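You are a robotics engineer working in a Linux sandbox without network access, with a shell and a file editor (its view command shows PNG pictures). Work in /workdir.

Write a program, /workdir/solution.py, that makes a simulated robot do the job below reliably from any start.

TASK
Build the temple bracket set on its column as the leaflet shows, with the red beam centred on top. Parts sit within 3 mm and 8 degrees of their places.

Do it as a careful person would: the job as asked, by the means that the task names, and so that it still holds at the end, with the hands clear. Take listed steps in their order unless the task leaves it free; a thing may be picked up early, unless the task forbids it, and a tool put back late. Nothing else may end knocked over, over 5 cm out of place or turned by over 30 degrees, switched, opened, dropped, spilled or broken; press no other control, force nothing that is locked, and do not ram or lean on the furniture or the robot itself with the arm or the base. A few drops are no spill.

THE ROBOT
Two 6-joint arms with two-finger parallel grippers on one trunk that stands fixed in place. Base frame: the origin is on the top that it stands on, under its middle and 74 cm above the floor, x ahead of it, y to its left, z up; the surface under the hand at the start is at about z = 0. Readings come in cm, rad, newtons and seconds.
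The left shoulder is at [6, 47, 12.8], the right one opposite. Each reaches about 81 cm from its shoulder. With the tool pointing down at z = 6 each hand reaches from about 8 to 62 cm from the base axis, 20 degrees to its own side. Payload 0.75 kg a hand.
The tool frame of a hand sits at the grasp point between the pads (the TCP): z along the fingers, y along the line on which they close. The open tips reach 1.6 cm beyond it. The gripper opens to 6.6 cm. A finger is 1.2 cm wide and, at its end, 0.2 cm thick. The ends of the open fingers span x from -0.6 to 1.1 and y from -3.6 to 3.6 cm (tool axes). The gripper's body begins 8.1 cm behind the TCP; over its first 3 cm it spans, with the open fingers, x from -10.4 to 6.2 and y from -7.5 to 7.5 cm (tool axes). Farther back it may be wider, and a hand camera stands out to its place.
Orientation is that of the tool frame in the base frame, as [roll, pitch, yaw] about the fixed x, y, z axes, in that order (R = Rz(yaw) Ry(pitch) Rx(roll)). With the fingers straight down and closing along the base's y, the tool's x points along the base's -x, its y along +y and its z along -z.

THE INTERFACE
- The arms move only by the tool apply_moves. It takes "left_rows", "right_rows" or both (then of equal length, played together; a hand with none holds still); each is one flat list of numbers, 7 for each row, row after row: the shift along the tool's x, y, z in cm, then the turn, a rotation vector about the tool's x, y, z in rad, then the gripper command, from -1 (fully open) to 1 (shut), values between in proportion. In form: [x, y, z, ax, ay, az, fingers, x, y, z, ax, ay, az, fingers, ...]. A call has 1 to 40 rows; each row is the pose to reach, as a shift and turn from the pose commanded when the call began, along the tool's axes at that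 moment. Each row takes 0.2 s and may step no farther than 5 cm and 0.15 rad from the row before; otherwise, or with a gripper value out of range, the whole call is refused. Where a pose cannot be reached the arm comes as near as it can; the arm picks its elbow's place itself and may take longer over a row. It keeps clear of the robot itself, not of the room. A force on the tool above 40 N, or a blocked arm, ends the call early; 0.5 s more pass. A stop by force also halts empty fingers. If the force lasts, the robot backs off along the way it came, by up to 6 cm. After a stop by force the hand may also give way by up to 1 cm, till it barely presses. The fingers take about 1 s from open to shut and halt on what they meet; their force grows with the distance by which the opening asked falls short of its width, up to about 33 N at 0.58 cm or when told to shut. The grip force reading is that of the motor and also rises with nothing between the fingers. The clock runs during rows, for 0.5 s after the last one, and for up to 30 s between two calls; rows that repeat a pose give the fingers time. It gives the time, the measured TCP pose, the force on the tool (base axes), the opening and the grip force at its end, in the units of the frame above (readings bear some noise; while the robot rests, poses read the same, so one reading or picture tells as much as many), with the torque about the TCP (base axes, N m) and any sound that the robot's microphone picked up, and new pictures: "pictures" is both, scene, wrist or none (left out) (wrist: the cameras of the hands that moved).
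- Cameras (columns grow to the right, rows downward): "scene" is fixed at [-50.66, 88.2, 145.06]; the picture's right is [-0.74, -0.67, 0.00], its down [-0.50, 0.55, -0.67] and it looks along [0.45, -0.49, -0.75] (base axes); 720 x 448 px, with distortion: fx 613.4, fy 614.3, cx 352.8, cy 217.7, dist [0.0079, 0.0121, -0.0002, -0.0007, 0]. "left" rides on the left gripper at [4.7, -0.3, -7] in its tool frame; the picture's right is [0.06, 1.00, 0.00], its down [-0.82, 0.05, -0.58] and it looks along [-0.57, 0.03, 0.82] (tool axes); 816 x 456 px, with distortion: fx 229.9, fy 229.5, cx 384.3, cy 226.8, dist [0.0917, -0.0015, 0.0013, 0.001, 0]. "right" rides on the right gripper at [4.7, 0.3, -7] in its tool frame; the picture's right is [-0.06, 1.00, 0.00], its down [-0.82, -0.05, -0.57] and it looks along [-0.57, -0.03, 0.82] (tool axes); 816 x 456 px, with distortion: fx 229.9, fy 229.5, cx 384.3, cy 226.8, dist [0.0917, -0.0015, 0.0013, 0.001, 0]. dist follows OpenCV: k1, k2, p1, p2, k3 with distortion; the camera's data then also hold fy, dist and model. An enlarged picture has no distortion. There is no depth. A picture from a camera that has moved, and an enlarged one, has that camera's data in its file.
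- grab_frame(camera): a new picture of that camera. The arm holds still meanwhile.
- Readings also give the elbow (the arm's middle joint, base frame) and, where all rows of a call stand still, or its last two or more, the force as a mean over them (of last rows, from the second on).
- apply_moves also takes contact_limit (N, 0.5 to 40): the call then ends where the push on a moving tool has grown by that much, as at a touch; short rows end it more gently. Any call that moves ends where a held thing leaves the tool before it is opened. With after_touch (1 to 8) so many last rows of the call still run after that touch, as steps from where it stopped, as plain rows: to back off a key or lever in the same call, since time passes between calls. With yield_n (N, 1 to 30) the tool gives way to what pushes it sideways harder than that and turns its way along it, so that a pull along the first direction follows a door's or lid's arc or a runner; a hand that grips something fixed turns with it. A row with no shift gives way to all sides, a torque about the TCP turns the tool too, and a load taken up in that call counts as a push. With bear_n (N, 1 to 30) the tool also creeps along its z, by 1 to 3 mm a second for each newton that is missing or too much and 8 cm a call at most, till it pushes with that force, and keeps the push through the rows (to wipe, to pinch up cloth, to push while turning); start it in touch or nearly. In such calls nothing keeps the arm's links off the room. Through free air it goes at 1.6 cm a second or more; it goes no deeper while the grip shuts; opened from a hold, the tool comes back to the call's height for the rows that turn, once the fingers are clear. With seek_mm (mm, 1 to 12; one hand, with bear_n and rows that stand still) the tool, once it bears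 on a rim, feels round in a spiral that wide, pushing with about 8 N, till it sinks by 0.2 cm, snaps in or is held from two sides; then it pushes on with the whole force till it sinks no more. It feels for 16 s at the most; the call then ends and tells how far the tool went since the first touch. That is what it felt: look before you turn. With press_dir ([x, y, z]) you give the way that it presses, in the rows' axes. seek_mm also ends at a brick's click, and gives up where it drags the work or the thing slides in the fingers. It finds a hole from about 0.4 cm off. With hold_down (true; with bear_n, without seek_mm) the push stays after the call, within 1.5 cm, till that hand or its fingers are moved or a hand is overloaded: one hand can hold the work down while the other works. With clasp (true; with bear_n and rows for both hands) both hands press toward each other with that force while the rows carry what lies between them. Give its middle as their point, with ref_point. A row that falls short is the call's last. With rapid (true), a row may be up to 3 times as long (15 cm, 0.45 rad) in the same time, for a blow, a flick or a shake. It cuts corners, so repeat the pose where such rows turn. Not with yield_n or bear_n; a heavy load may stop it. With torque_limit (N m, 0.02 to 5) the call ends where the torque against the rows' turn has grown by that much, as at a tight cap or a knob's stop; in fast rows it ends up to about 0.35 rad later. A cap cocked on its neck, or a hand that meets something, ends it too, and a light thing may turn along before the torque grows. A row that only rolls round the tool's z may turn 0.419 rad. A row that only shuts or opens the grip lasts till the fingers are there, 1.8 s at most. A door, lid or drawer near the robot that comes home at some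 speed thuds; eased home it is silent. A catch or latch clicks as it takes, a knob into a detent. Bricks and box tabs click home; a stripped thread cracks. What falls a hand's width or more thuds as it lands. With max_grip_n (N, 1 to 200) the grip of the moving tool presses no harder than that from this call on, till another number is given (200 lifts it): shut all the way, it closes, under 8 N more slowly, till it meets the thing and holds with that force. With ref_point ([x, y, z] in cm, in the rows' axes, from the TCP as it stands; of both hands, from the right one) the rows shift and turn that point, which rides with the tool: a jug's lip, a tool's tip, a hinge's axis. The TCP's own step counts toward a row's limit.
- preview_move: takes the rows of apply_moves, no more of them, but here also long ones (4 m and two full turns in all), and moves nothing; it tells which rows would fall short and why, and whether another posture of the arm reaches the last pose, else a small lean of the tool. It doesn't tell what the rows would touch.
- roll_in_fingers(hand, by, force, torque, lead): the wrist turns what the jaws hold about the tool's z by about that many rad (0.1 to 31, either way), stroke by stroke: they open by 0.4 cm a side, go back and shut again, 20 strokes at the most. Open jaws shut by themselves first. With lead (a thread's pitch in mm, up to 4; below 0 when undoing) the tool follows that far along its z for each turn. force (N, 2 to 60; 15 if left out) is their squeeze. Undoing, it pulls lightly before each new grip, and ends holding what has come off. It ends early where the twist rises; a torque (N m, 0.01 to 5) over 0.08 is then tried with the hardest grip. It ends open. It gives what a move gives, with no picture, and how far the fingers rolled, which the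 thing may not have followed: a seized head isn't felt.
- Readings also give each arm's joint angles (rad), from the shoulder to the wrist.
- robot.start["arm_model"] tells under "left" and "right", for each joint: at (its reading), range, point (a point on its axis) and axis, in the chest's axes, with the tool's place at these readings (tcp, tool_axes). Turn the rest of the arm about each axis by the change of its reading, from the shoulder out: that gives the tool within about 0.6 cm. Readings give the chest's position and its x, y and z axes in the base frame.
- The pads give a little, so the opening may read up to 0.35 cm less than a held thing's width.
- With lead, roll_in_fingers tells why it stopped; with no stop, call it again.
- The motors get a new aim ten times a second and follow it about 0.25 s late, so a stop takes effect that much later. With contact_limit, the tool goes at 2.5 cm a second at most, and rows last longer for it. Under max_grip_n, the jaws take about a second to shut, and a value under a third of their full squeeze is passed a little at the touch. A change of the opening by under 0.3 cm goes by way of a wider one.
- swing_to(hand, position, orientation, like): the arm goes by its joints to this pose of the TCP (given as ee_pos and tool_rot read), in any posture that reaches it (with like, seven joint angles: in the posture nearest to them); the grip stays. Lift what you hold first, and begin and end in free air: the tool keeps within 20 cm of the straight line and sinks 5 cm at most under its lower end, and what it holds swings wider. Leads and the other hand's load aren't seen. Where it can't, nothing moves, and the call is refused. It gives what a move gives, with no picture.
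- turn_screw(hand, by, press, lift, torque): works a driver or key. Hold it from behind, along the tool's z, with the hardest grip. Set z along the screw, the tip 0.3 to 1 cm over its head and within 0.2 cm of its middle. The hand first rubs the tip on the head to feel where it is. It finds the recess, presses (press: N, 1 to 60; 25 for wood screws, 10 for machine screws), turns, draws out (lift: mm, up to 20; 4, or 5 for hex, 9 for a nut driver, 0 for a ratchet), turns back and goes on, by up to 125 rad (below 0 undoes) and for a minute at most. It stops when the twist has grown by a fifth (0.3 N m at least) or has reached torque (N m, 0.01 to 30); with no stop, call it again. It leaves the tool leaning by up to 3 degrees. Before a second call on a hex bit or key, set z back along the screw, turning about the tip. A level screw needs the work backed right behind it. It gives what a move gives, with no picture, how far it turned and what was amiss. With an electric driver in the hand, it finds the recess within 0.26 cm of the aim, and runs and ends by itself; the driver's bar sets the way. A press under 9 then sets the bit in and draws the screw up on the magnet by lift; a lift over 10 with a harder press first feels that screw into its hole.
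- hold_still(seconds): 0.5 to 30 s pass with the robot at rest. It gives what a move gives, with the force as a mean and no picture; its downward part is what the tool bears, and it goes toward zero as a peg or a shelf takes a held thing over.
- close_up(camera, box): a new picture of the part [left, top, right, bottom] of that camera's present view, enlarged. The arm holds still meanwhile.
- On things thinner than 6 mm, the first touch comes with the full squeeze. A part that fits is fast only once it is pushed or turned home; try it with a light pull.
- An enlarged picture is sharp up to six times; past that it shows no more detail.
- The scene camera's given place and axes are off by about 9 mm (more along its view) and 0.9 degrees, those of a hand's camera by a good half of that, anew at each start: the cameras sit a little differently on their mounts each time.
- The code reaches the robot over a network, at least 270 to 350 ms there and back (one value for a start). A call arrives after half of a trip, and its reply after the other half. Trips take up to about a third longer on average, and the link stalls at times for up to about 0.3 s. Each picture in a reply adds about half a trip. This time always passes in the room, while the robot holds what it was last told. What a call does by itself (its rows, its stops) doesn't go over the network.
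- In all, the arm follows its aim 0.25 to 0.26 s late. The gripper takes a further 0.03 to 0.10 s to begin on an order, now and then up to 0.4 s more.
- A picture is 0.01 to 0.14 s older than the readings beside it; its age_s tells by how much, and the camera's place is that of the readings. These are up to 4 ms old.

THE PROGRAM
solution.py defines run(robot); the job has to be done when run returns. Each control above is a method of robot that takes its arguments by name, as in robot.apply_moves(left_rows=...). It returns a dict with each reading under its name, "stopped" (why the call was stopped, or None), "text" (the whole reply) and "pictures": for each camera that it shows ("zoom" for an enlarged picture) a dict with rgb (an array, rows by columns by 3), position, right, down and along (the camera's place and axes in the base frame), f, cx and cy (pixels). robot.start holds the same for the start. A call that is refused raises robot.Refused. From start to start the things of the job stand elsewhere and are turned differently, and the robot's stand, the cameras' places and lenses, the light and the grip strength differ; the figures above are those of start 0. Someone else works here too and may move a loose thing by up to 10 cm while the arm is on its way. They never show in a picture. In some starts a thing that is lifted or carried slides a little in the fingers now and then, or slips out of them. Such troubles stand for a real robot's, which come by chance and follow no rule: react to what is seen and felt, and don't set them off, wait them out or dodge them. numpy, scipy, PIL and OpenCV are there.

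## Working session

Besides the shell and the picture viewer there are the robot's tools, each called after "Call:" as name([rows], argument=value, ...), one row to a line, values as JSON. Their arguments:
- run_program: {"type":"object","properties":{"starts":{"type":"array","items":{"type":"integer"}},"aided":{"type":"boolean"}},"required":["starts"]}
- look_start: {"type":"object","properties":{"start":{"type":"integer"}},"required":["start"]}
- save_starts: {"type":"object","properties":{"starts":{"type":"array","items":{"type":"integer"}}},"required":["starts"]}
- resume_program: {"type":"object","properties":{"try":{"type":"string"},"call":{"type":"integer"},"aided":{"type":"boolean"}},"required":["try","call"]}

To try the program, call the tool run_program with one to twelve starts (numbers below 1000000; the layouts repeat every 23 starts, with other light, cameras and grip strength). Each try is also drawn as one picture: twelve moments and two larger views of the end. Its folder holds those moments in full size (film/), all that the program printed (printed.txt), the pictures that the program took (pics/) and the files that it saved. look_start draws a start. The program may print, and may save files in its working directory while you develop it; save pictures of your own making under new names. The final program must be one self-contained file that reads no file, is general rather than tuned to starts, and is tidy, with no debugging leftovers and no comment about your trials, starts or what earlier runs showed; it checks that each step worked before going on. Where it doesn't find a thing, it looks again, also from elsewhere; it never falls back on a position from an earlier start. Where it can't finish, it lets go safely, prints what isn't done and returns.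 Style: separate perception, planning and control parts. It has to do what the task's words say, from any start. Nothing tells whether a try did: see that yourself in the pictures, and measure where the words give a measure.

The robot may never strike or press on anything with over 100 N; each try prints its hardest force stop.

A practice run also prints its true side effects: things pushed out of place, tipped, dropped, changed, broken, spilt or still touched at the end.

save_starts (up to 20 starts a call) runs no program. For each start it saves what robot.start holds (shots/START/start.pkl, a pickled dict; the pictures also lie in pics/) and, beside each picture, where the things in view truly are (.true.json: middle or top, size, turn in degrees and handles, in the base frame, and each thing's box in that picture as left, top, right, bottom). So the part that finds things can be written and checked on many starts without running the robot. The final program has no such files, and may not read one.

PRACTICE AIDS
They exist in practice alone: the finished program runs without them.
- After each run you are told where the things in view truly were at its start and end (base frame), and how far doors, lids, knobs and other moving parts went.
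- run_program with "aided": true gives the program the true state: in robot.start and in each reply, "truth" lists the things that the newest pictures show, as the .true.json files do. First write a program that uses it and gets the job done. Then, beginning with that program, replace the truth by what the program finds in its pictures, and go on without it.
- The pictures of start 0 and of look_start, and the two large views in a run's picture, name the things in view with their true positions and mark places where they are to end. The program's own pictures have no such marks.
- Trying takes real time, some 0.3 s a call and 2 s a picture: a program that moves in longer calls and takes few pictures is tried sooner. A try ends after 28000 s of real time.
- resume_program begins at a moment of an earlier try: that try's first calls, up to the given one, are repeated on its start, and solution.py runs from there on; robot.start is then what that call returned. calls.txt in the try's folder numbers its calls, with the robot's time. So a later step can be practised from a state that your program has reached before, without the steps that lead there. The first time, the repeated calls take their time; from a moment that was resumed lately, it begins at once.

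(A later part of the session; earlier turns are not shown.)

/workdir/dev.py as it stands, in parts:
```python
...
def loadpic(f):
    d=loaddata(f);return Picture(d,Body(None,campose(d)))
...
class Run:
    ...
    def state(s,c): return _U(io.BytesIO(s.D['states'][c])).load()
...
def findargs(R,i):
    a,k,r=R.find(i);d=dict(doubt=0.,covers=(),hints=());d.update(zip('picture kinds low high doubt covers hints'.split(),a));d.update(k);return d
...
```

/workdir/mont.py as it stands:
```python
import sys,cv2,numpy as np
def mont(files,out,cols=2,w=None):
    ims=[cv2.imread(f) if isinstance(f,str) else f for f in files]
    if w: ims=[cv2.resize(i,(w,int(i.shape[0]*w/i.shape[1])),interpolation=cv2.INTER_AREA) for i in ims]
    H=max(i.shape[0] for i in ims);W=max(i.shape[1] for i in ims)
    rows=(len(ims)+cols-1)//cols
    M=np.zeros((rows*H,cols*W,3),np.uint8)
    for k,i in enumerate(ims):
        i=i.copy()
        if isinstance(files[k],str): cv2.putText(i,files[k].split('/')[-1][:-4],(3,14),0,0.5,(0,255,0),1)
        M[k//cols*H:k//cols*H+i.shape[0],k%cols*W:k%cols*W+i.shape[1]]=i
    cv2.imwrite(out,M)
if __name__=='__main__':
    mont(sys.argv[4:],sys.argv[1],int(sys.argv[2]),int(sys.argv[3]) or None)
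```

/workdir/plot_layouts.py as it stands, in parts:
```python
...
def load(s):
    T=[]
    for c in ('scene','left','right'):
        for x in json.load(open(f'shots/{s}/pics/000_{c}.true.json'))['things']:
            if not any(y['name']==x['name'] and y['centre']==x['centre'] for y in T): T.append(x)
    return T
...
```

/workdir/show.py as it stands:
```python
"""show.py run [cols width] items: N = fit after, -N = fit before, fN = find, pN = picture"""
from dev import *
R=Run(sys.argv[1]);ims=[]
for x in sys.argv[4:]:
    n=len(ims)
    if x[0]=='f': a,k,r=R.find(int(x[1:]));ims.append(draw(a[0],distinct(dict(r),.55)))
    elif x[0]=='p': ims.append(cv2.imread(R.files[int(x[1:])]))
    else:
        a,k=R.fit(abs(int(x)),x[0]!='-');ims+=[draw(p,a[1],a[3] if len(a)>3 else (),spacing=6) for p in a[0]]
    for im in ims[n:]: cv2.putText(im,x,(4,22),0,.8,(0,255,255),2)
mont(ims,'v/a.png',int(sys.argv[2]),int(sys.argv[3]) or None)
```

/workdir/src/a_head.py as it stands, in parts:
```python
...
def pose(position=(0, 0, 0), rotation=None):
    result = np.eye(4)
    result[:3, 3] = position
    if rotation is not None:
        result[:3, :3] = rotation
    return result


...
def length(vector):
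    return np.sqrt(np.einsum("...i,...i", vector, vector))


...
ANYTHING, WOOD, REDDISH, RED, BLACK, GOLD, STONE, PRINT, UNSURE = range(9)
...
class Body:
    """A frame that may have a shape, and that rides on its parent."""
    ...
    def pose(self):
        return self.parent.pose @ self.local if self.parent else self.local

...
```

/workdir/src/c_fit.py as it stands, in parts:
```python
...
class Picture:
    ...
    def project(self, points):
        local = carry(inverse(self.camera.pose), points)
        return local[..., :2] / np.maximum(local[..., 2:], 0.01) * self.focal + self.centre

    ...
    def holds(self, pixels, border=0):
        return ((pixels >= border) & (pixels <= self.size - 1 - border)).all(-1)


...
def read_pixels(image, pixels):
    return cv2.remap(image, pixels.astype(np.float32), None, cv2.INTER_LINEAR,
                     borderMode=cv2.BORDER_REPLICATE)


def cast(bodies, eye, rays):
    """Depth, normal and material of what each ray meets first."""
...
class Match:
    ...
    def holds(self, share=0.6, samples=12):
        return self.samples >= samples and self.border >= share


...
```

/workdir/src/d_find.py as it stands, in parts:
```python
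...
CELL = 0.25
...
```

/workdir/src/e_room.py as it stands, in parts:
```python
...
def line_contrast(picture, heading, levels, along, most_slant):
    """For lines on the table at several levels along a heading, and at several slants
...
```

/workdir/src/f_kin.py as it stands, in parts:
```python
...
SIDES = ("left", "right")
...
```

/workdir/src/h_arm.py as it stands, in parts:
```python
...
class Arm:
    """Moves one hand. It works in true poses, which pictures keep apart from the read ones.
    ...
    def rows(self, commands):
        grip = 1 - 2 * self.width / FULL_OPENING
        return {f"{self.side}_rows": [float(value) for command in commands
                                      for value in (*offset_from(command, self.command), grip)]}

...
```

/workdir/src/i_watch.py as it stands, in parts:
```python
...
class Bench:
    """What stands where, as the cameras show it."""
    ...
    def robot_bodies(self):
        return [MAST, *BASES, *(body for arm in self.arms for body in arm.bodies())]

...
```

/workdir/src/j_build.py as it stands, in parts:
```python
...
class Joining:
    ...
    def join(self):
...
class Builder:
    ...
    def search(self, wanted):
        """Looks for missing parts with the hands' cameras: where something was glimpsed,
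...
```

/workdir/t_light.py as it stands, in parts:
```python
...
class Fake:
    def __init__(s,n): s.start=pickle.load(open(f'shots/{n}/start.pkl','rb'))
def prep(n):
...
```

View /workdir/runs/039_start205/film.png

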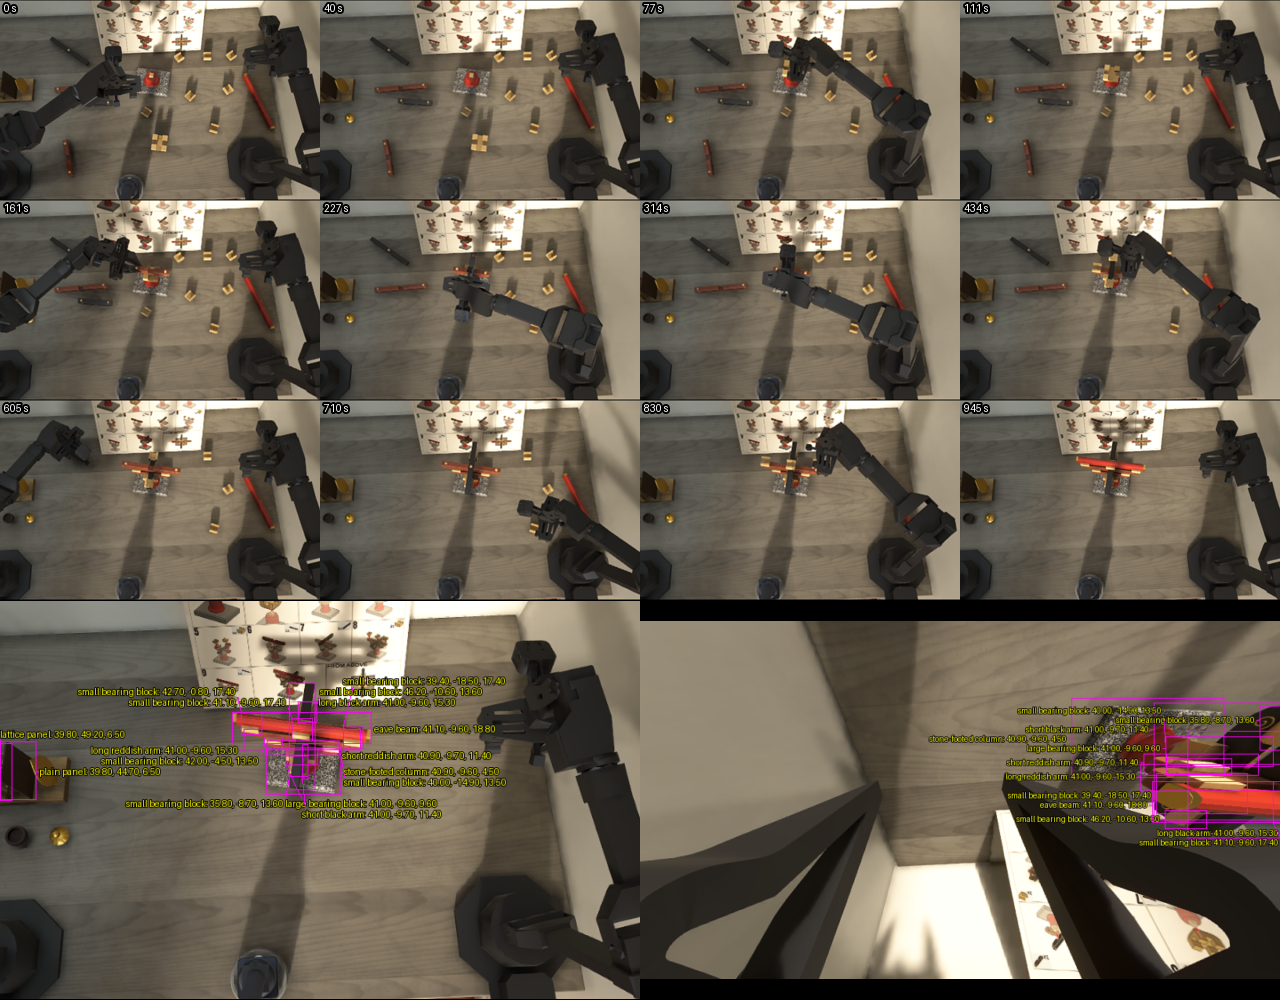

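```bash
cd /workdir && cat src/e_room.py; cat t_room.py; ls runs/039_start205/pics | head -30; cat walls.py | head -20; ls shots | wc -l; cat dev.py
```

```text
# ======================================================================
# Perception: the room
# ======================================================================

LEAFLET_WIDTH, LEAFLET_DEPTH = 42, 19.5
WALL = block((0, 30), (-150, 150), (-1, 150))
CLUTTER = block((22, 70), (3, 80), (0, 13))


def line_contrast(picture, heading, levels, along, most_slant):
    """For lines on the table at several levels along a heading, and at several slants
    (in degrees): the step in colour over each line, at each point along it."""
    slants = np.radians(np.arange(-most_slant, most_slant + 0.1, 0.5))
    image = np.log(cv2.GaussianBlur(picture.rgb, (0, 0), 0.8) + 10)
    steps = []
    for slant in slants:
        level = levels[:, None] + np.tan(slant) * (along - along.mean())
        points = np.stack(np.broadcast_arrays(level, along, 0.0), -1)
        beyond, before = (picture.project((points + (shift, 0, 0)) @ rot_z(heading).T) for shift in (0.5, -0.5))
        steps.append((read_pixels(image, beyond) - read_pixels(image, before)) * picture.holds(beyond)[..., None])
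    return slants, np.array(steps)


def find_wall(picture, nearest):
    """The wall to the right. If none shows, it is taken to be as near as it may be."""
    levels, along = np.arange(-nearest, 95, CELL), np.arange(20, 70)
    slants, steps = line_contrast(picture, -np.pi / 2, levels, along, 2.5)
    scores = np.quantile(length(median_filter(steps, (1, 1, 11, 1))), 0.4, axis=-1)
    best = scores.max(0)
    clear = (best == maximum_filter1d(best, 13)) & (best > max(0.6 * best.max(), 0.06))
    first = np.argmax(clear)
    slant = slants[scores[:, first].argmax()] * clear.any()
    return Body(WALL, upright(along.mean(), -levels[first], 0, -np.pi / 2 - slant))


def find_leaflet(picture):
    """The leaflet's stand, from the bright edge at its foot."""
    levels, along = np.arange(44, 66, CELL), np.arange(-70, 40)
    slants, steps = line_contrast(picture, 0, levels, along, 7)
    scores = uniform_filter1d(np.clip(steps.min(-1), 0, 0.7), LEAFLET_WIDTH, mode="constant")
    slant, level, middle = np.unravel_index(scores.argmax(), scores.shape)
    x = levels[level] + np.tan(slants[slant]) * (along[middle] - along.mean())
    half = LEAFLET_WIDTH / 2 + 1
    stand = [(back, y, z) for back, z in [(0, 0), (16, 26.5), (LEAFLET_DEPTH, 0)] for y in (-half, half)]
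    return Body(Shape([Solid(stand, PRINT)]), upright(x, along[middle] - 0.5, 0, -slants[slant]))


from dev import *
from walls import truecam
R={}
for s in range(23):
    pic=loadpic(f'shots/{s}/pics/000_scene.png');pic.camera.local=truecam(s)[1];t=time.process_time()
    w=find_wall(pic,1,-55,-95,(20,70));b=find_wall(pic,0,66,95,(-55,40));l=find_leaflet(pic);R[s]=(w.local,b.local,l.local)
    T=[x for x in load(s) if x['name']=='leaflet']
    print(s,'wall %.1f %.1f back %.1f %.1f leaflet %.1f %.1f %.1f'%(w.local[1,3],np.degrees(yaw_of(w.local)),b.local[0,3],np.degrees(yaw_of(b.local)),*carry(l.local,[9.65,0,0])[:2],np.degrees(yaw_of(l.local))),T and (T[0]['centre'][:2],T[0]['yaw']+90),'%.2f'%(time.process_time()-t), 'gap %.1f'%(min(carry(p.pose,p.shape.corners)[:,1].min() for p in true_parts(s))-w.local[1,3]),len(true_parts(s)))
pickle.dump(R,open('rooms.pkl','wb'))
000_left.json
000_left.png
000_right.json
000_right.png
000_scene.json
000_scene.png
002_zoom.json
002_zoom.png
003_zoom.json
003_zoom.png
005_zoom.json
005_zoom.png
006_zoom.json
006_zoom.png
007_zoom.json
007_zoom.png
009_zoom.json
009_zoom.png
010_zoom.json
010_zoom.png
014_zoom.json
014_zoom.png
015_zoom.json
015_zoom.png
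018_zoom.json
018_zoom.png
022_zoom.json
022_zoom.png
023_zoom.json
023_zoom.png
import json,pickle,sys
exec(open('src/a_head.py').read())
from scipy.optimize import least_squares
from mont import mont
def cam(p): return pose(p['position'],Rotation.from_matrix(np.array([p['right'],p['down'],p['along']]).T).as_matrix())
def proj(p,C,X):
    K=np.array([[p['f'],0,p['cx']],[0,p.get('fy',p['f']),p['cy']],[0,0,1.]])
    return cv2.projectPoints(carry(inverse(C),X),np.zeros(3),np.zeros(3),K,np.array(p.get('dist',np.zeros(5)),float))[0][:,0]
def truecam(s):
    p=json.load(open(f'shots/{s}/pics/000_scene.json'));T=json.load(open(f'shots/{s}/pics/000_scene.true.json'))['things']
    T=[t for t in T if 'box' in t and min(t['box'])>1 and t['box'][2]<718 and t['box'][3]<446 and t['name']!='leaflet']
    Xs=[carry(upright(*t['centre'],np.radians(t['yaw'])),np.array(list(itertools.product((-.5,.5),repeat=3)))*t['size']) for t in T]
    C=cam(p)
    def res(x):
        o=[x*[1,1,1,60,60,60]]
        for t,X in zip(T,Xs):
            u=proj(p,moved(C,x),X);o.append((u.min(0)+u.max(0))/2-(np.array(t['box'][:2])+t['box'][2:])/2+.5)
        return np.concatenate(o)
    r=least_squares(res,np.zeros(6),loss='soft_l1');return p,moved(C,r.x),r.x
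if __name__=='__main__':
123
"""dev helpers: loads the production sources"""
import glob,json,pickle,time,sys,os
for _f in sorted(glob.glob('/workdir/src/*.py')): exec(compile(open(_f).read(),_f,'exec'))
from mont import mont
from plot_layouts import load
np.set_printoptions(precision=2,suppress=True,linewidth=170)
NAMES={'stone-footed column':COLUMN,'large bearing block':LARGE_BLOCK,'small bearing block':SMALL_BLOCK,'short reddish arm':SHORT_REDDISH,'short black arm':SHORT_BLACK,'long reddish arm':LONG_REDDISH,'long black arm':LONG_BLACK,'eave beam':BEAM}
def true_parts(s): return [Part(NAMES[t['name']],upright(*t['centre'][:2],0,np.radians(t['yaw']))) for t in load(s%23) if t['name'] in NAMES]
def campose(p): return pose(p['position'],Rotation.from_matrix(np.array([p['right'],p['down'],p['along']]).T).as_matrix())
def loaddata(f):
    d=json.load(open(f[:-3]+'json'));d['rgb']=cv2.imread(f)[...,::-1];return d
def loadpic(f):
    d=loaddata(f);return Picture(d,Body(None,campose(d)))
def draw(pic,bodies,covers=(),k=1,spacing=4,gamma=.75):
    im=np.ascontiguousarray((255*(pic.rgb[...,::-1]/255.)**gamma).astype(np.uint8))
    im=cv2.resize(im,None,fx=k,fy=k,interpolation=cv2.INTER_CUBIC)
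    if bodies:
        o=Outline(pic,bodies,spacing,covers);off,w=o.candidates(5);ok=(w*(abs(off)<1.5)).max(1)>.15
        for p,c,g in zip((o.pixels+.5)*k-.5,o.contrast,ok): cv2.circle(im,(int(p[0]*16),int(p[1]*16)),13,((0,255,0) if c else (255,160,0)) if g else ((255,0,255) if c else (200,0,0)),-1,cv2.LINE_AA,4)
    return im
import io
class _U(pickle.Unpickler):
    def persistent_load(s,p):
        if p[0] in('rgb','robot'): return None
        o=globals()[p[0]]
        return o if len(p)==1 else (o[p[1]].shape if p[0]=='KINDS' else o[p[1]])
    def find_class(s,m,n): return globals()[n] if n in globals() and not m.startswith(('numpy','scipy','builtins')) else super().find_class(m,n)
class Run:
    def __init__(s,name):
        s.dir=glob.glob(f'/workdir/runs/{name}')[0];s.D=pickle.load(open(s.dir+'/dev.pkl','rb'))
        s.files=sorted(glob.glob(s.dir+'/pics/*zoom.png'),key=lambda f:int(os.path.basename(f).split('_')[0]))
    def fill(s,p): p.rgb=cv2.imread(s.files[p.number])[...,::-1].astype(np.float32);return p
    def fit(s,i,post=1):
        a,k=_U(io.BytesIO(s.D['fits'][i][post])).load();[s.fill(p) for p in a[0]];return a,k
    def find(s,i):
        a,k,r=_U(io.BytesIO(s.D['pics'][i])).load();s.fill(a[0]);return a,k,r
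    def state(s,c): return _U(io.BytesIO(s.D['states'][c])).load()
class Refused(Exception): pass
class Replay:
    """robot that hands out the logged pictures"""
    Refused=Refused
    def __init__(s,run,n): s.run,s.n=run,n
    def close_up(s,camera,box):
        s.n+=1;return {'pictures':{'zoom':loaddata(s.run.files[s.n-1])}}
def sight(R,i):
    c,n,b=R.D['sights'][i];bench,a=_U(io.BytesIO(b)).load();bench.robot=Replay(R,n);return c,n,bench,a
def events(R):
    """log lines with the index of the last sight before them"""
    k=-1;out=[]
    for l in open(R.dir+'/log.txt'):
        if '   off [' in l: k+=1
        elif any(w in l for w in('LINEUP','DELIB','DIP','INSERT','INSPECT')): out.append((k,l.split(None,2)[2].strip()))
    return out
def blocked_cases(R):
    E=events(R)
    for i,(k,l) in enumerate(E):
        if l.startswith('DELIB'):
            j=E[i+2][0];yield 'blocked',j-2,j-1
            j=E[i+3][0];yield 'in',j-1,j
def findargs(R,i):
    a,k,r=R.find(i);d=dict(doubt=0.,covers=(),hints=());d.update(zip('picture kinds low high doubt covers hints'.split(),a));d.update(k);return d
Shape.__getattr__=lambda s,n:(s.low+s.high)/2 if n=='middle' else object.__getattribute__(s,n)
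```

```bash
cd /workdir && cat > t_room2.py <<'EOF'
import glob,re,collections,pickle,numpy as np
R=pickle.load(open('rooms.pkl','rb'));D=collections.defaultdict(list);seen=set()
for f in sorted(glob.glob('runs/*/log.txt'),reverse=True):
    s=int(re.search(r'start(\d+)',f)[1])
    L=[eval(re.search(r'room (\[\[.*\]\])',l)[1]) for l in open(f) if ' room [[' in l]
    if L and s not in seen: seen.add(s);D[s%23].append((f[5:8],s,L))
for k in sorted(D):
    print(k,'%.0f'%R[k][0][1,3],'|',' '.join('%d:'%s+'/'.join('%.0f'%-l[2][1] for l in L) for r,s,L in D[k]),'| leaflet',np.ptp([L[-1][0] for r,s,L in D[k]],axis=0).round(1))
EOF
python3 t_room2.py; python3 show.py 039_start205 2 800 p2 p8 p11
```

```text
0 -59 | 207:58/59/59 0:-0/-0 | leaflet [10.  48.3]
1 -64 | 208:64/64/64 70:62/64/64 24:-0/-0 | leaflet [ 9.2 61.3]
2 -79 | 209:78/79/79 140:79/79/79 25:-0/-0 2:-0/-0 | leaflet [10.9 48.6]
3 -59 | 210:61/60/60 72:56/58/58 49:58/58/58 3:-0/-0 | leaflet [ 9.8 52.3]
4 -69 | 211:66/68/68 188:71/70/70 165:70/70/70 50:67/68/68 27:65/68/68 | leaflet [0.5 1. ]
5 -59 | 74:91/58/58 5:-0/-0 | leaflet [ 9.7 52.3]
6 -59 | 75:61/59/59 29:-0/-0 | leaflet [10.  51.3]
7 -64 | 76:65/64/65 122:66/65/65 30:-0/-0 | leaflet [10.8 44.6]
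8 -59 | 169:60/60/60 192:59/60/59 31:-0/-0/-0/-0/-0/-0 8:-0/-0 | leaflet [10.8 49.7]
9 -59 | 147:59/60/60 124:60/59/59 32:-0/-0 | leaflet [11.1 41.3]
10 -64 | 56:64/63/63 10:-0/-0 | leaflet [ 4.7 48.3]
11 -59 | 149:60/60/59 126:63/60/60 34:-0/-0 | leaflet [ 9.6 48.9]
12 -55 | 173:60/59/59 35:58/59/59 | leaflet [0. 1.]
13 -64 | 82:72/67/67 13:-0/-0 | leaflet [10.4 44.6]
14 -59 | 37:-0/-0 | leaflet [0. 0.]
15 -59 | 61:56/56/56 15:-0/-0 | leaflet [ 9.7 52.3]
16 -59 | 200:63/61/61 108:59/59/59 62:56/58/58 39:61/60/60 | leaflet [1. 1.]
17 -59 | 201:57/58/58 178:62/60/60 109:56/56/56 40:62/57/58 | leaflet [1. 1.]
18 -55 | 202:60/59/59 133:57/59/59 41:58/59/59 | leaflet [0.2 1. ]
19 -59 | 203:58/59/59 111:57/59/59 134:56/59/59 65:60/59/59 19:-0/-0 | leaflet [10.7 47.9]
20 -59 | 204:58/60/59 181:56/58/58 43:58/58/58 20:-0/-0 | leaflet [10.8 49.5]
21 -59 | 205:76/60/75 21:58/58/58 | leaflet [0.2 1. ]
22 -64 | 206:63/65/65 | leaflet [0. 0.]
```

View /workdir/v/a.png

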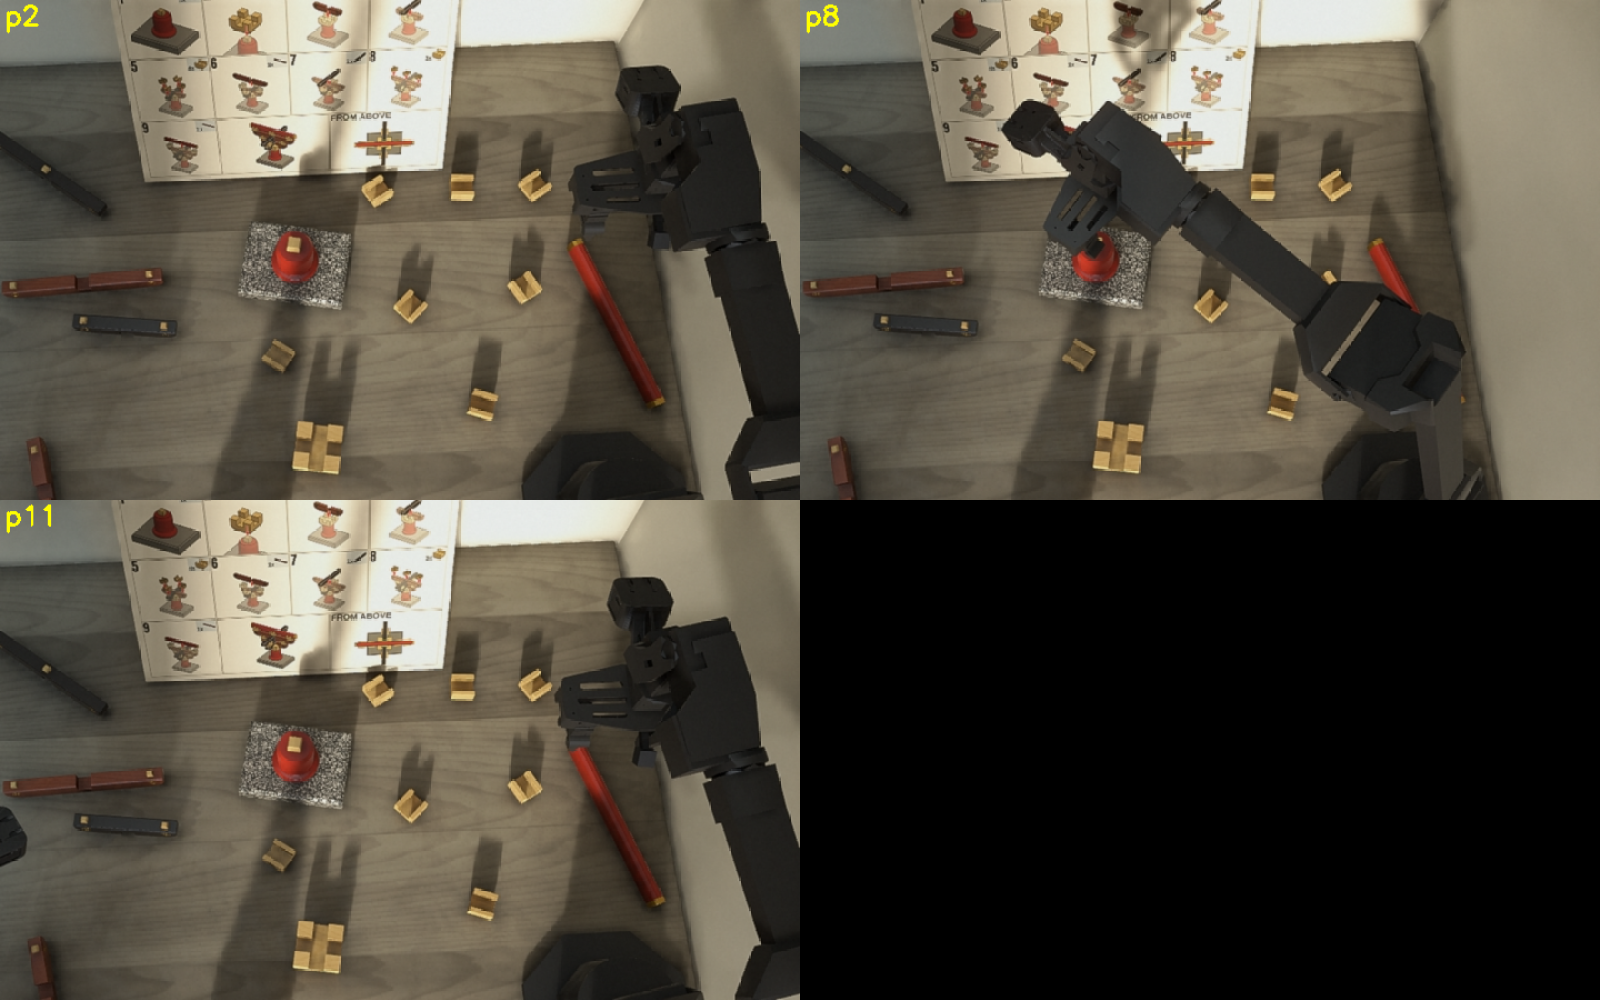

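```bash
cd /workdir && cat > mk_walls.py <<'EOF'
from dev import *
import re
out=[];seen=set()
class Rb:
    def __init__(s,st): s.start=st
for f in sorted(glob.glob('runs/*/log.txt'),reverse=True):
    s=int(re.search(r'start(\d+)',f)[1])
    if s in seen or int(f[5:8])<20: continue
    try:
        R=Run(f[5:-8]);a=findargs(R,0);n=a['picture'].number-1
        p=loadpic(R.files[n]);cov=[Body(b.shape,b.pose) for b in a['covers'] if not any(x.material==PRINT for x in b.shape.solids)]
        cs=sorted(R.D['states']);B=R.state(cs[1])
        k=max(i for i,x in enumerate(R.files) if int(os.path.basename(x).split('_')[0])<=cs[1] and json.load(open(x[:-3]+'json'))['position']==json.load(open(R.files[n][:-3]+'json'))['position'] and abs(json.load(open(x[:-3]+'json'))['f']/p.focal-1)<.1)
        out.append((s,'a',R.files[n],p.camera.local,cov));out.append((s,'c',R.files[k],B.bench.scene.local,[Body(b.shape,b.pose) for b in B.bench.robot_bodies()]));seen.add(s)
    except Exception as e: print(f,repr(e)[:60])
for d in glob.glob('shots/*'):
    s=int(d[6:]);st=pickle.load(open(d+'/start.pkl','rb'));r=Rb(st);b=Bench(r,[Arm(r,x) for x in SIDES])
    out.append((s,'s',d+'/pics/000_scene.png',b.scene.local,[Body(x.shape,x.pose) for x in b.robot_bodies()]))
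print(len(out),len(seen));pickle.dump(out,open('walls.pkl','wb'))
EOF
export OMP_NUM_THREADS=1 OPENBLAS_NUM_THREADS=1; python3 mk_walls.py | tail -8; sed -n 1,60p src/d_find.py
```

```text
runs/026_start39/log.txt ValueError('max() iterable argument is empty')
runs/025_start37/log.txt ValueError('max() iterable argument is empty')
runs/025_start31/log.txt ValueError('max() iterable argument is empty')
runs/023_start3/log.txt FileNotFoundError(2, 'No such file or directory')
runs/022_start3/log.txt FileNotFoundError(2, 'No such file or directory')
runs/021_start3/log.txt FileNotFoundError(2, 'No such file or directory')
runs/020_start3/log.txt FileNotFoundError(2, 'No such file or directory')
239 58
# ======================================================================
# Perception: finding parts on the table
# ======================================================================

CELL = 0.25
LOOKALIKES = {WOOD: (WOOD, GOLD, PRINT), REDDISH: (REDDISH, RED, PRINT), RED: (RED, REDDISH, PRINT),
              BLACK: (BLACK, STONE, UNSURE, PRINT)}


def colour_maps(picture):
    """For each pixel, how much it looks like wood, reddish wood, red lacquer and something grey."""
    tint = tint_of(cv2.GaussianBlur(picture.rgb, (0, 0), 1))
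    sparse = tint[::4, ::4].reshape(-1, 2)
    grey = sparse[(np.abs(sparse) < (0.25, 0.35)).all(1) & (picture.rgb[::4, ::4, 1].ravel() > 35)]
    if len(grey):
        tint = tint - np.median(grey, axis=0)
    strength, hue = length(tint), np.degrees(np.arctan2(tint[..., 1], tint[..., 0]))
    sunlit = burnt_out(picture.rgb) * ramp(tint[..., 1], 0, 0.1)
    return {
        WOOD: np.maximum(ramp(strength, 0.11, 0.21) * ramp(hue, 38, 48) * ramp(hue, 110, 95), sunlit),
        REDDISH: ramp(strength, 0.1, 0.24) * ramp(hue - 45 * np.minimum(strength, 0.7), -27, -17) * ramp(hue, 48, 38),
        RED: ramp(strength, 0.25, 0.45) * ramp(hue, -20, -10) * ramp(hue, 26, 16),
        ANYTHING: ramp(strength, 0.35, 0.2)}


class TopView:
    """A picture laid flat on a level plane, with the evidence for each material in each cell."""

    def __init__(self, picture, low, high, height=1.2, covers=()):
        self.low, self.height = np.asarray(low, float), height
        self.eye = picture.camera.pose[:3, 3]
        xs, ys = (np.arange(start, end, CELL) for start, end in zip(low, high))
        self.points = np.stack(np.broadcast_arrays(xs[None], ys[:, None], height), -1)
        pixels = picture.project(self.points)
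        depth, _, cover = cast(covers, self.eye, self.points.reshape(-1, 3) - self.eye)
        blur = max(0.3 * CELL * picture.focal / length(self.points.mean((0, 1)) - self.eye), 0.3)

        def flat(image):
            return read_pixels(cv2.GaussianBlur(image.astype(np.float32), (0, 0), blur), pixels)

        def clear_of(cells):
            cells = cv2.dilate(cells.reshape(pixels.shape[:2]).astype(np.uint8), np.ones((3, 3)))
            return picture.holds(pixels, 1) & (cells == 0)

        self.seen = clear_of(depth < 1)
        self.evidence = {material: flat(image) for material, image in colour_maps(picture).items()}
        grey = self.evidence[ANYTHING]
        light = np.log(picture.rgb.mean(-1) + 10)
        self.light = flat(light)
        disc = cv2.getStructuringElement(cv2.MORPH_ELLIPSE, (25, 25))
        plain = cv2.morphologyEx(self.light, cv2.MORPH_OPEN, np.ones((7, 7)))
        dark = grey * ramp(cv2.morphologyEx(plain, cv2.MORPH_CLOSE, disc) - self.light, 0.08, 0.4)
        self.evidence[BLACK] = cv2.morphologyEx(dark, cv2.MORPH_CLOSE, np.ones((7, 7)))  # bridges glare
        grain = flat(np.abs(cv2.GaussianBlur(light, (0, 0), 0.6) - cv2.GaussianBlur(light, (0, 0), 2)))
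        self.grain = cv2.medianBlur(grain, 5) * grey
        for material, alikes in LOOKALIKES.items():
            shown = np.maximum(self.evidence[material], 0.25 * ~self.seen)
            self.evidence[material] = np.where(clear_of(np.isin(cover, alikes)), shown, 0.25).astype(np.float32)

    def template(self, shape, frame, material, place):
```

```bash
cd /workdir && cat > t_wall.py <<'EOF'
from dev import *
import warnings;warnings.simplefilter('ignore')
W=pickle.load(open('walls.pkl','rb'))
TRUE={k:59 for k in range(23)};TRUE.update({1:64,2:79,4:69,7:64,10:64,13:65,22:64})
def prof(pic,covers,levels,along=np.arange(20,70)):
    slants,steps=line_contrast(pic,-np.pi/2,levels,along,2.5)
    pts=np.stack(np.broadcast_arrays(along[None],-levels[:,None],0.),-1);eye=pic.camera.pose[:3,3]
    hid=(cast(covers,eye,pts.reshape(-1,3)-eye)[0]<1).reshape(pts.shape[:2])
    hid=cv2.dilate(hid.astype(np.uint8),np.ones((17,5)))>0
    return slants,steps,hid|~pic.holds(pic.project(pts))
out=[]
for s,w,f,cam,cov in W:
    pic=loadpic(f);pic.camera.local=cam;levels=np.arange(56,95,CELL)
    sl,steps,hid=prof(pic,cov,levels)
    out.append((s,w,f,TRUE[s%23],steps.astype(np.float16),hid))
pickle.dump(out,open('/tmp/wsteps.pkl','wb'))
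EOF
export OMP_NUM_THREADS=1 OPENBLAS_NUM_THREADS=1; python3 t_wall.py; cat > t_wall2.py <<'EOF'
from dev import *
import warnings;warnings.simplefilter('ignore')
levels=np.arange(56,95,CELL);rows=[]
for s,w,f,T,steps,hid in pickle.load(open('/tmp/wsteps.pkl','rb')):
    m=length(median_filter(steps.astype(np.float32),(1,1,11,1)))
    b=np.quantile(m,.4,axis=-1).max(0);old=levels[np.argmax((b==maximum_filter1d(b,13))&(b>max(.6*b.max(),.06)))]
    sc=np.nan_to_num(np.nanquantile(np.where(hid,np.nan,m),.3,axis=-1)).max(0);n=(~hid).sum(1)
    t=abs(levels-T)<3.6;k=np.flatnonzero(t)[sc[t].argmax()]
    rows.append((s,w,T,old,levels[k],sc[k],n[k],sc[levels<levels[k]-2].max(initial=0),(sc*(n>11))[levels>levels[k]+2].max()))
print('old wrong',[(r[0],r[1],r[2],r[3]) for r in rows if abs(r[3]-r[2])>4.5])
for key in (5,6): 
    print('lowest',key);[print('  %d %s T%d old %.1f new %.1f sc %.2f n%d near %.2f far %.2f'%r) for r in sorted(rows,key=lambda r:r[key])[:10]]
print('near');[print('  %d %s T%d old %.1f new %.1f sc %.2f n%d near %.2f far %.2f'%r) for r in sorted(rows,key=lambda r:-r[7])[:8]]
print('far');[print('  %d %s T%d old %.1f new %.1f sc %.2f n%d near %.2f far %.2f'%r) for r in sorted(rows,key=lambda r:-r[8]/(r[5]+1e-6))[:8]]
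EOF
python3 t_wall2.py
```

```text
old wrong [(205, 'a', 59, np.float64(75.75)), (82, 'a', 65, np.float64(72.25)), (74, 'a', 59, np.float64(90.75)), (74, 'c', 59, np.float64(94.0)), (30, 'a', 64, np.float64(56.0)), (30, 'c', 64, np.float64(56.0)), (25, 'a', 79, np.float64(56.0)), (25, 'c', 79, np.float64(56.0)), (24, 'c', 64, np.float64(56.0)), (13, 'c', 65, np.float64(56.0)), (194, 's', 64, np.float64(68.75)), (162, 's', 64, np.float64(69.75)), (113, 's', 59, np.float64(64.25)), (128, 's', 65, np.float64(58.75)), (171, 's', 64, np.float64(58.0)), (168, 's', 64, np.float64(56.75)), (188, 's', 69, np.float64(74.0)), (186, 's', 79, np.float64(83.75)), (179, 's', 59, np.float64(64.25))]
lowest 5
  147 c T59 old 56.0 new 56.0 sc 0.00 n0 near 0.00 far 0.00
  192 c T59 old 56.0 new 56.0 sc 0.00 n0 near 0.00 far 0.00
  8 s T59 old 60.8 new 56.0 sc 0.00 n0 near 0.00 far 0.00
  24 c T64 old 56.0 new 64.5 sc 0.01 n41 near 0.01 far 0.02
  109 s T59 old 56.0 new 61.8 sc 0.01 n45 near 0.01 far 0.02
  109 a T59 old 56.0 new 61.5 sc 0.01 n50 near 0.01 far 0.05
  5 c T59 old 56.0 new 62.2 sc 0.02 n7 near 0.01 far 0.06
  82 a T65 old 72.2 new 67.2 sc 0.03 n45 near 0.03 far 0.30
  13 c T65 old 56.0 new 65.0 sc 0.03 n21 near 0.03 far 0.05
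  29 c T59 old 56.0 new 62.2 sc 0.03 n45 near 0.03 far 0.03
lowest 6
  147 c T59 old 56.0 new 56.0 sc 0.00 n0 near 0.00 far 0.00
  192 c T59 old 56.0 new 56.0 sc 0.00 n0 near 0.00 far 0.00
  8 s T59 old 60.8 new 56.0 sc 0.00 n0 near 0.00 far 0.00
  205 c T59 old 59.8 new 59.0 sc 0.86 n1 near 0.12 far 0.01
  41 c T59 old 59.2 new 58.0 sc 0.28 n1 near 0.00 far 0.00
  207 c T59 old 58.8 new 60.2 sc 0.53 n3 near 0.00 far 0.06
  190 s T59 old 56.8 new 60.8 sc 0.21 n3 near 0.18 far 0.00
  207 a T59 old 58.0 new 58.5 sc 1.10 n4 near 0.69 far 0.08
  192 a T59 old 59.2 new 60.2 sc 0.55 n4 near 0.09 far 0.02
  61 c T59 old 56.0 new 60.8 sc 0.26 n4 near 0.05 far 0.00
near
  207 a T59 old 58.0 new 58.5 sc 1.10 n4 near 0.69 far 0.08
  124 c T59 old 58.8 new 59.8 sc 0.62 n8 near 0.49 far 0.11
  171 s T64 old 58.0 new 60.5 sc 0.13 n42 near 0.36 far 0.06
  168 s T64 old 56.8 new 60.5 sc 0.04 n50 near 0.30 far 0.01
  128 s T65 old 58.8 new 61.5 sc 0.08 n50 near 0.21 far 0.02
  190 s T59 old 56.8 new 60.8 sc 0.21 n3 near 0.18 far 0.00
  117 s T79 old 82.8 new 82.5 sc 0.27 n24 near 0.15 far 0.15
  4 s T69 old 73.2 new 72.2 sc 0.13 n34 near 0.14 far 0.18
far
  82 a T65 old 72.2 new 67.2 sc 0.03 n45 near 0.03 far 0.30
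  113 s T59 old 64.2 new 60.8 sc 0.07 n50 near 0.04 far 0.28
  162 s T64 old 69.8 new 67.2 sc 0.06 n50 near 0.03 far 0.22
  74 c T59 old 94.0 new 57.2 sc 0.24 n11 near 0.00 far 0.88
  109 a T59 old 56.0 new 61.5 sc 0.01 n50 near 0.01 far 0.05
  5 c T59 old 56.0 new 62.2 sc 0.02 n7 near 0.01 far 0.06
  126 a T59 old 63.2 new 62.5 sc 0.10 n44 near 0.07 far 0.21
  24 c T64 old 56.0 new 64.5 sc 0.01 n41 near 0.01 far 0.02
```

```bash
cd /workdir && cat > t_wall3.py <<'EOF'
from dev import *
W={(s,w):(f,cam,cov) for s,w,f,cam,cov in pickle.load(open('walls.pkl','rb'))};ims=[]
for a in sys.argv[1:]:
    f,cam,cov=W[int(a[:-1]),a[-1]];pic=loadpic(f);pic.camera.local=cam
    ys,xs=np.arange(-45,-97,-.2),np.arange(82,0,-.2)
    im=read_pixels(pic.rgb,pic.project(np.stack(np.broadcast_arrays(xs[:,None],ys[None],0.),-1)))
    im=np.ascontiguousarray((255*(im[...,::-1]/255)**.7).astype(np.uint8))
    for y in range(50,96,10): cv2.line(im,(int((y-45)*5),400),(int((y-45)*5),410),(0,255,255),1)
    cv2.putText(im,a,(3,15),0,.5,(0,255,255));ims.append(im)
cv2.imwrite('v/a.png',np.vstack([np.hstack(ims[i:i+6]) for i in range(0,len(ims),6)]))
EOF
python3 t_wall3.py 82a 113s 162s 194s 179s 109a 171s 168s 188s 186s 126a 147c
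```

```text
(no output)
```

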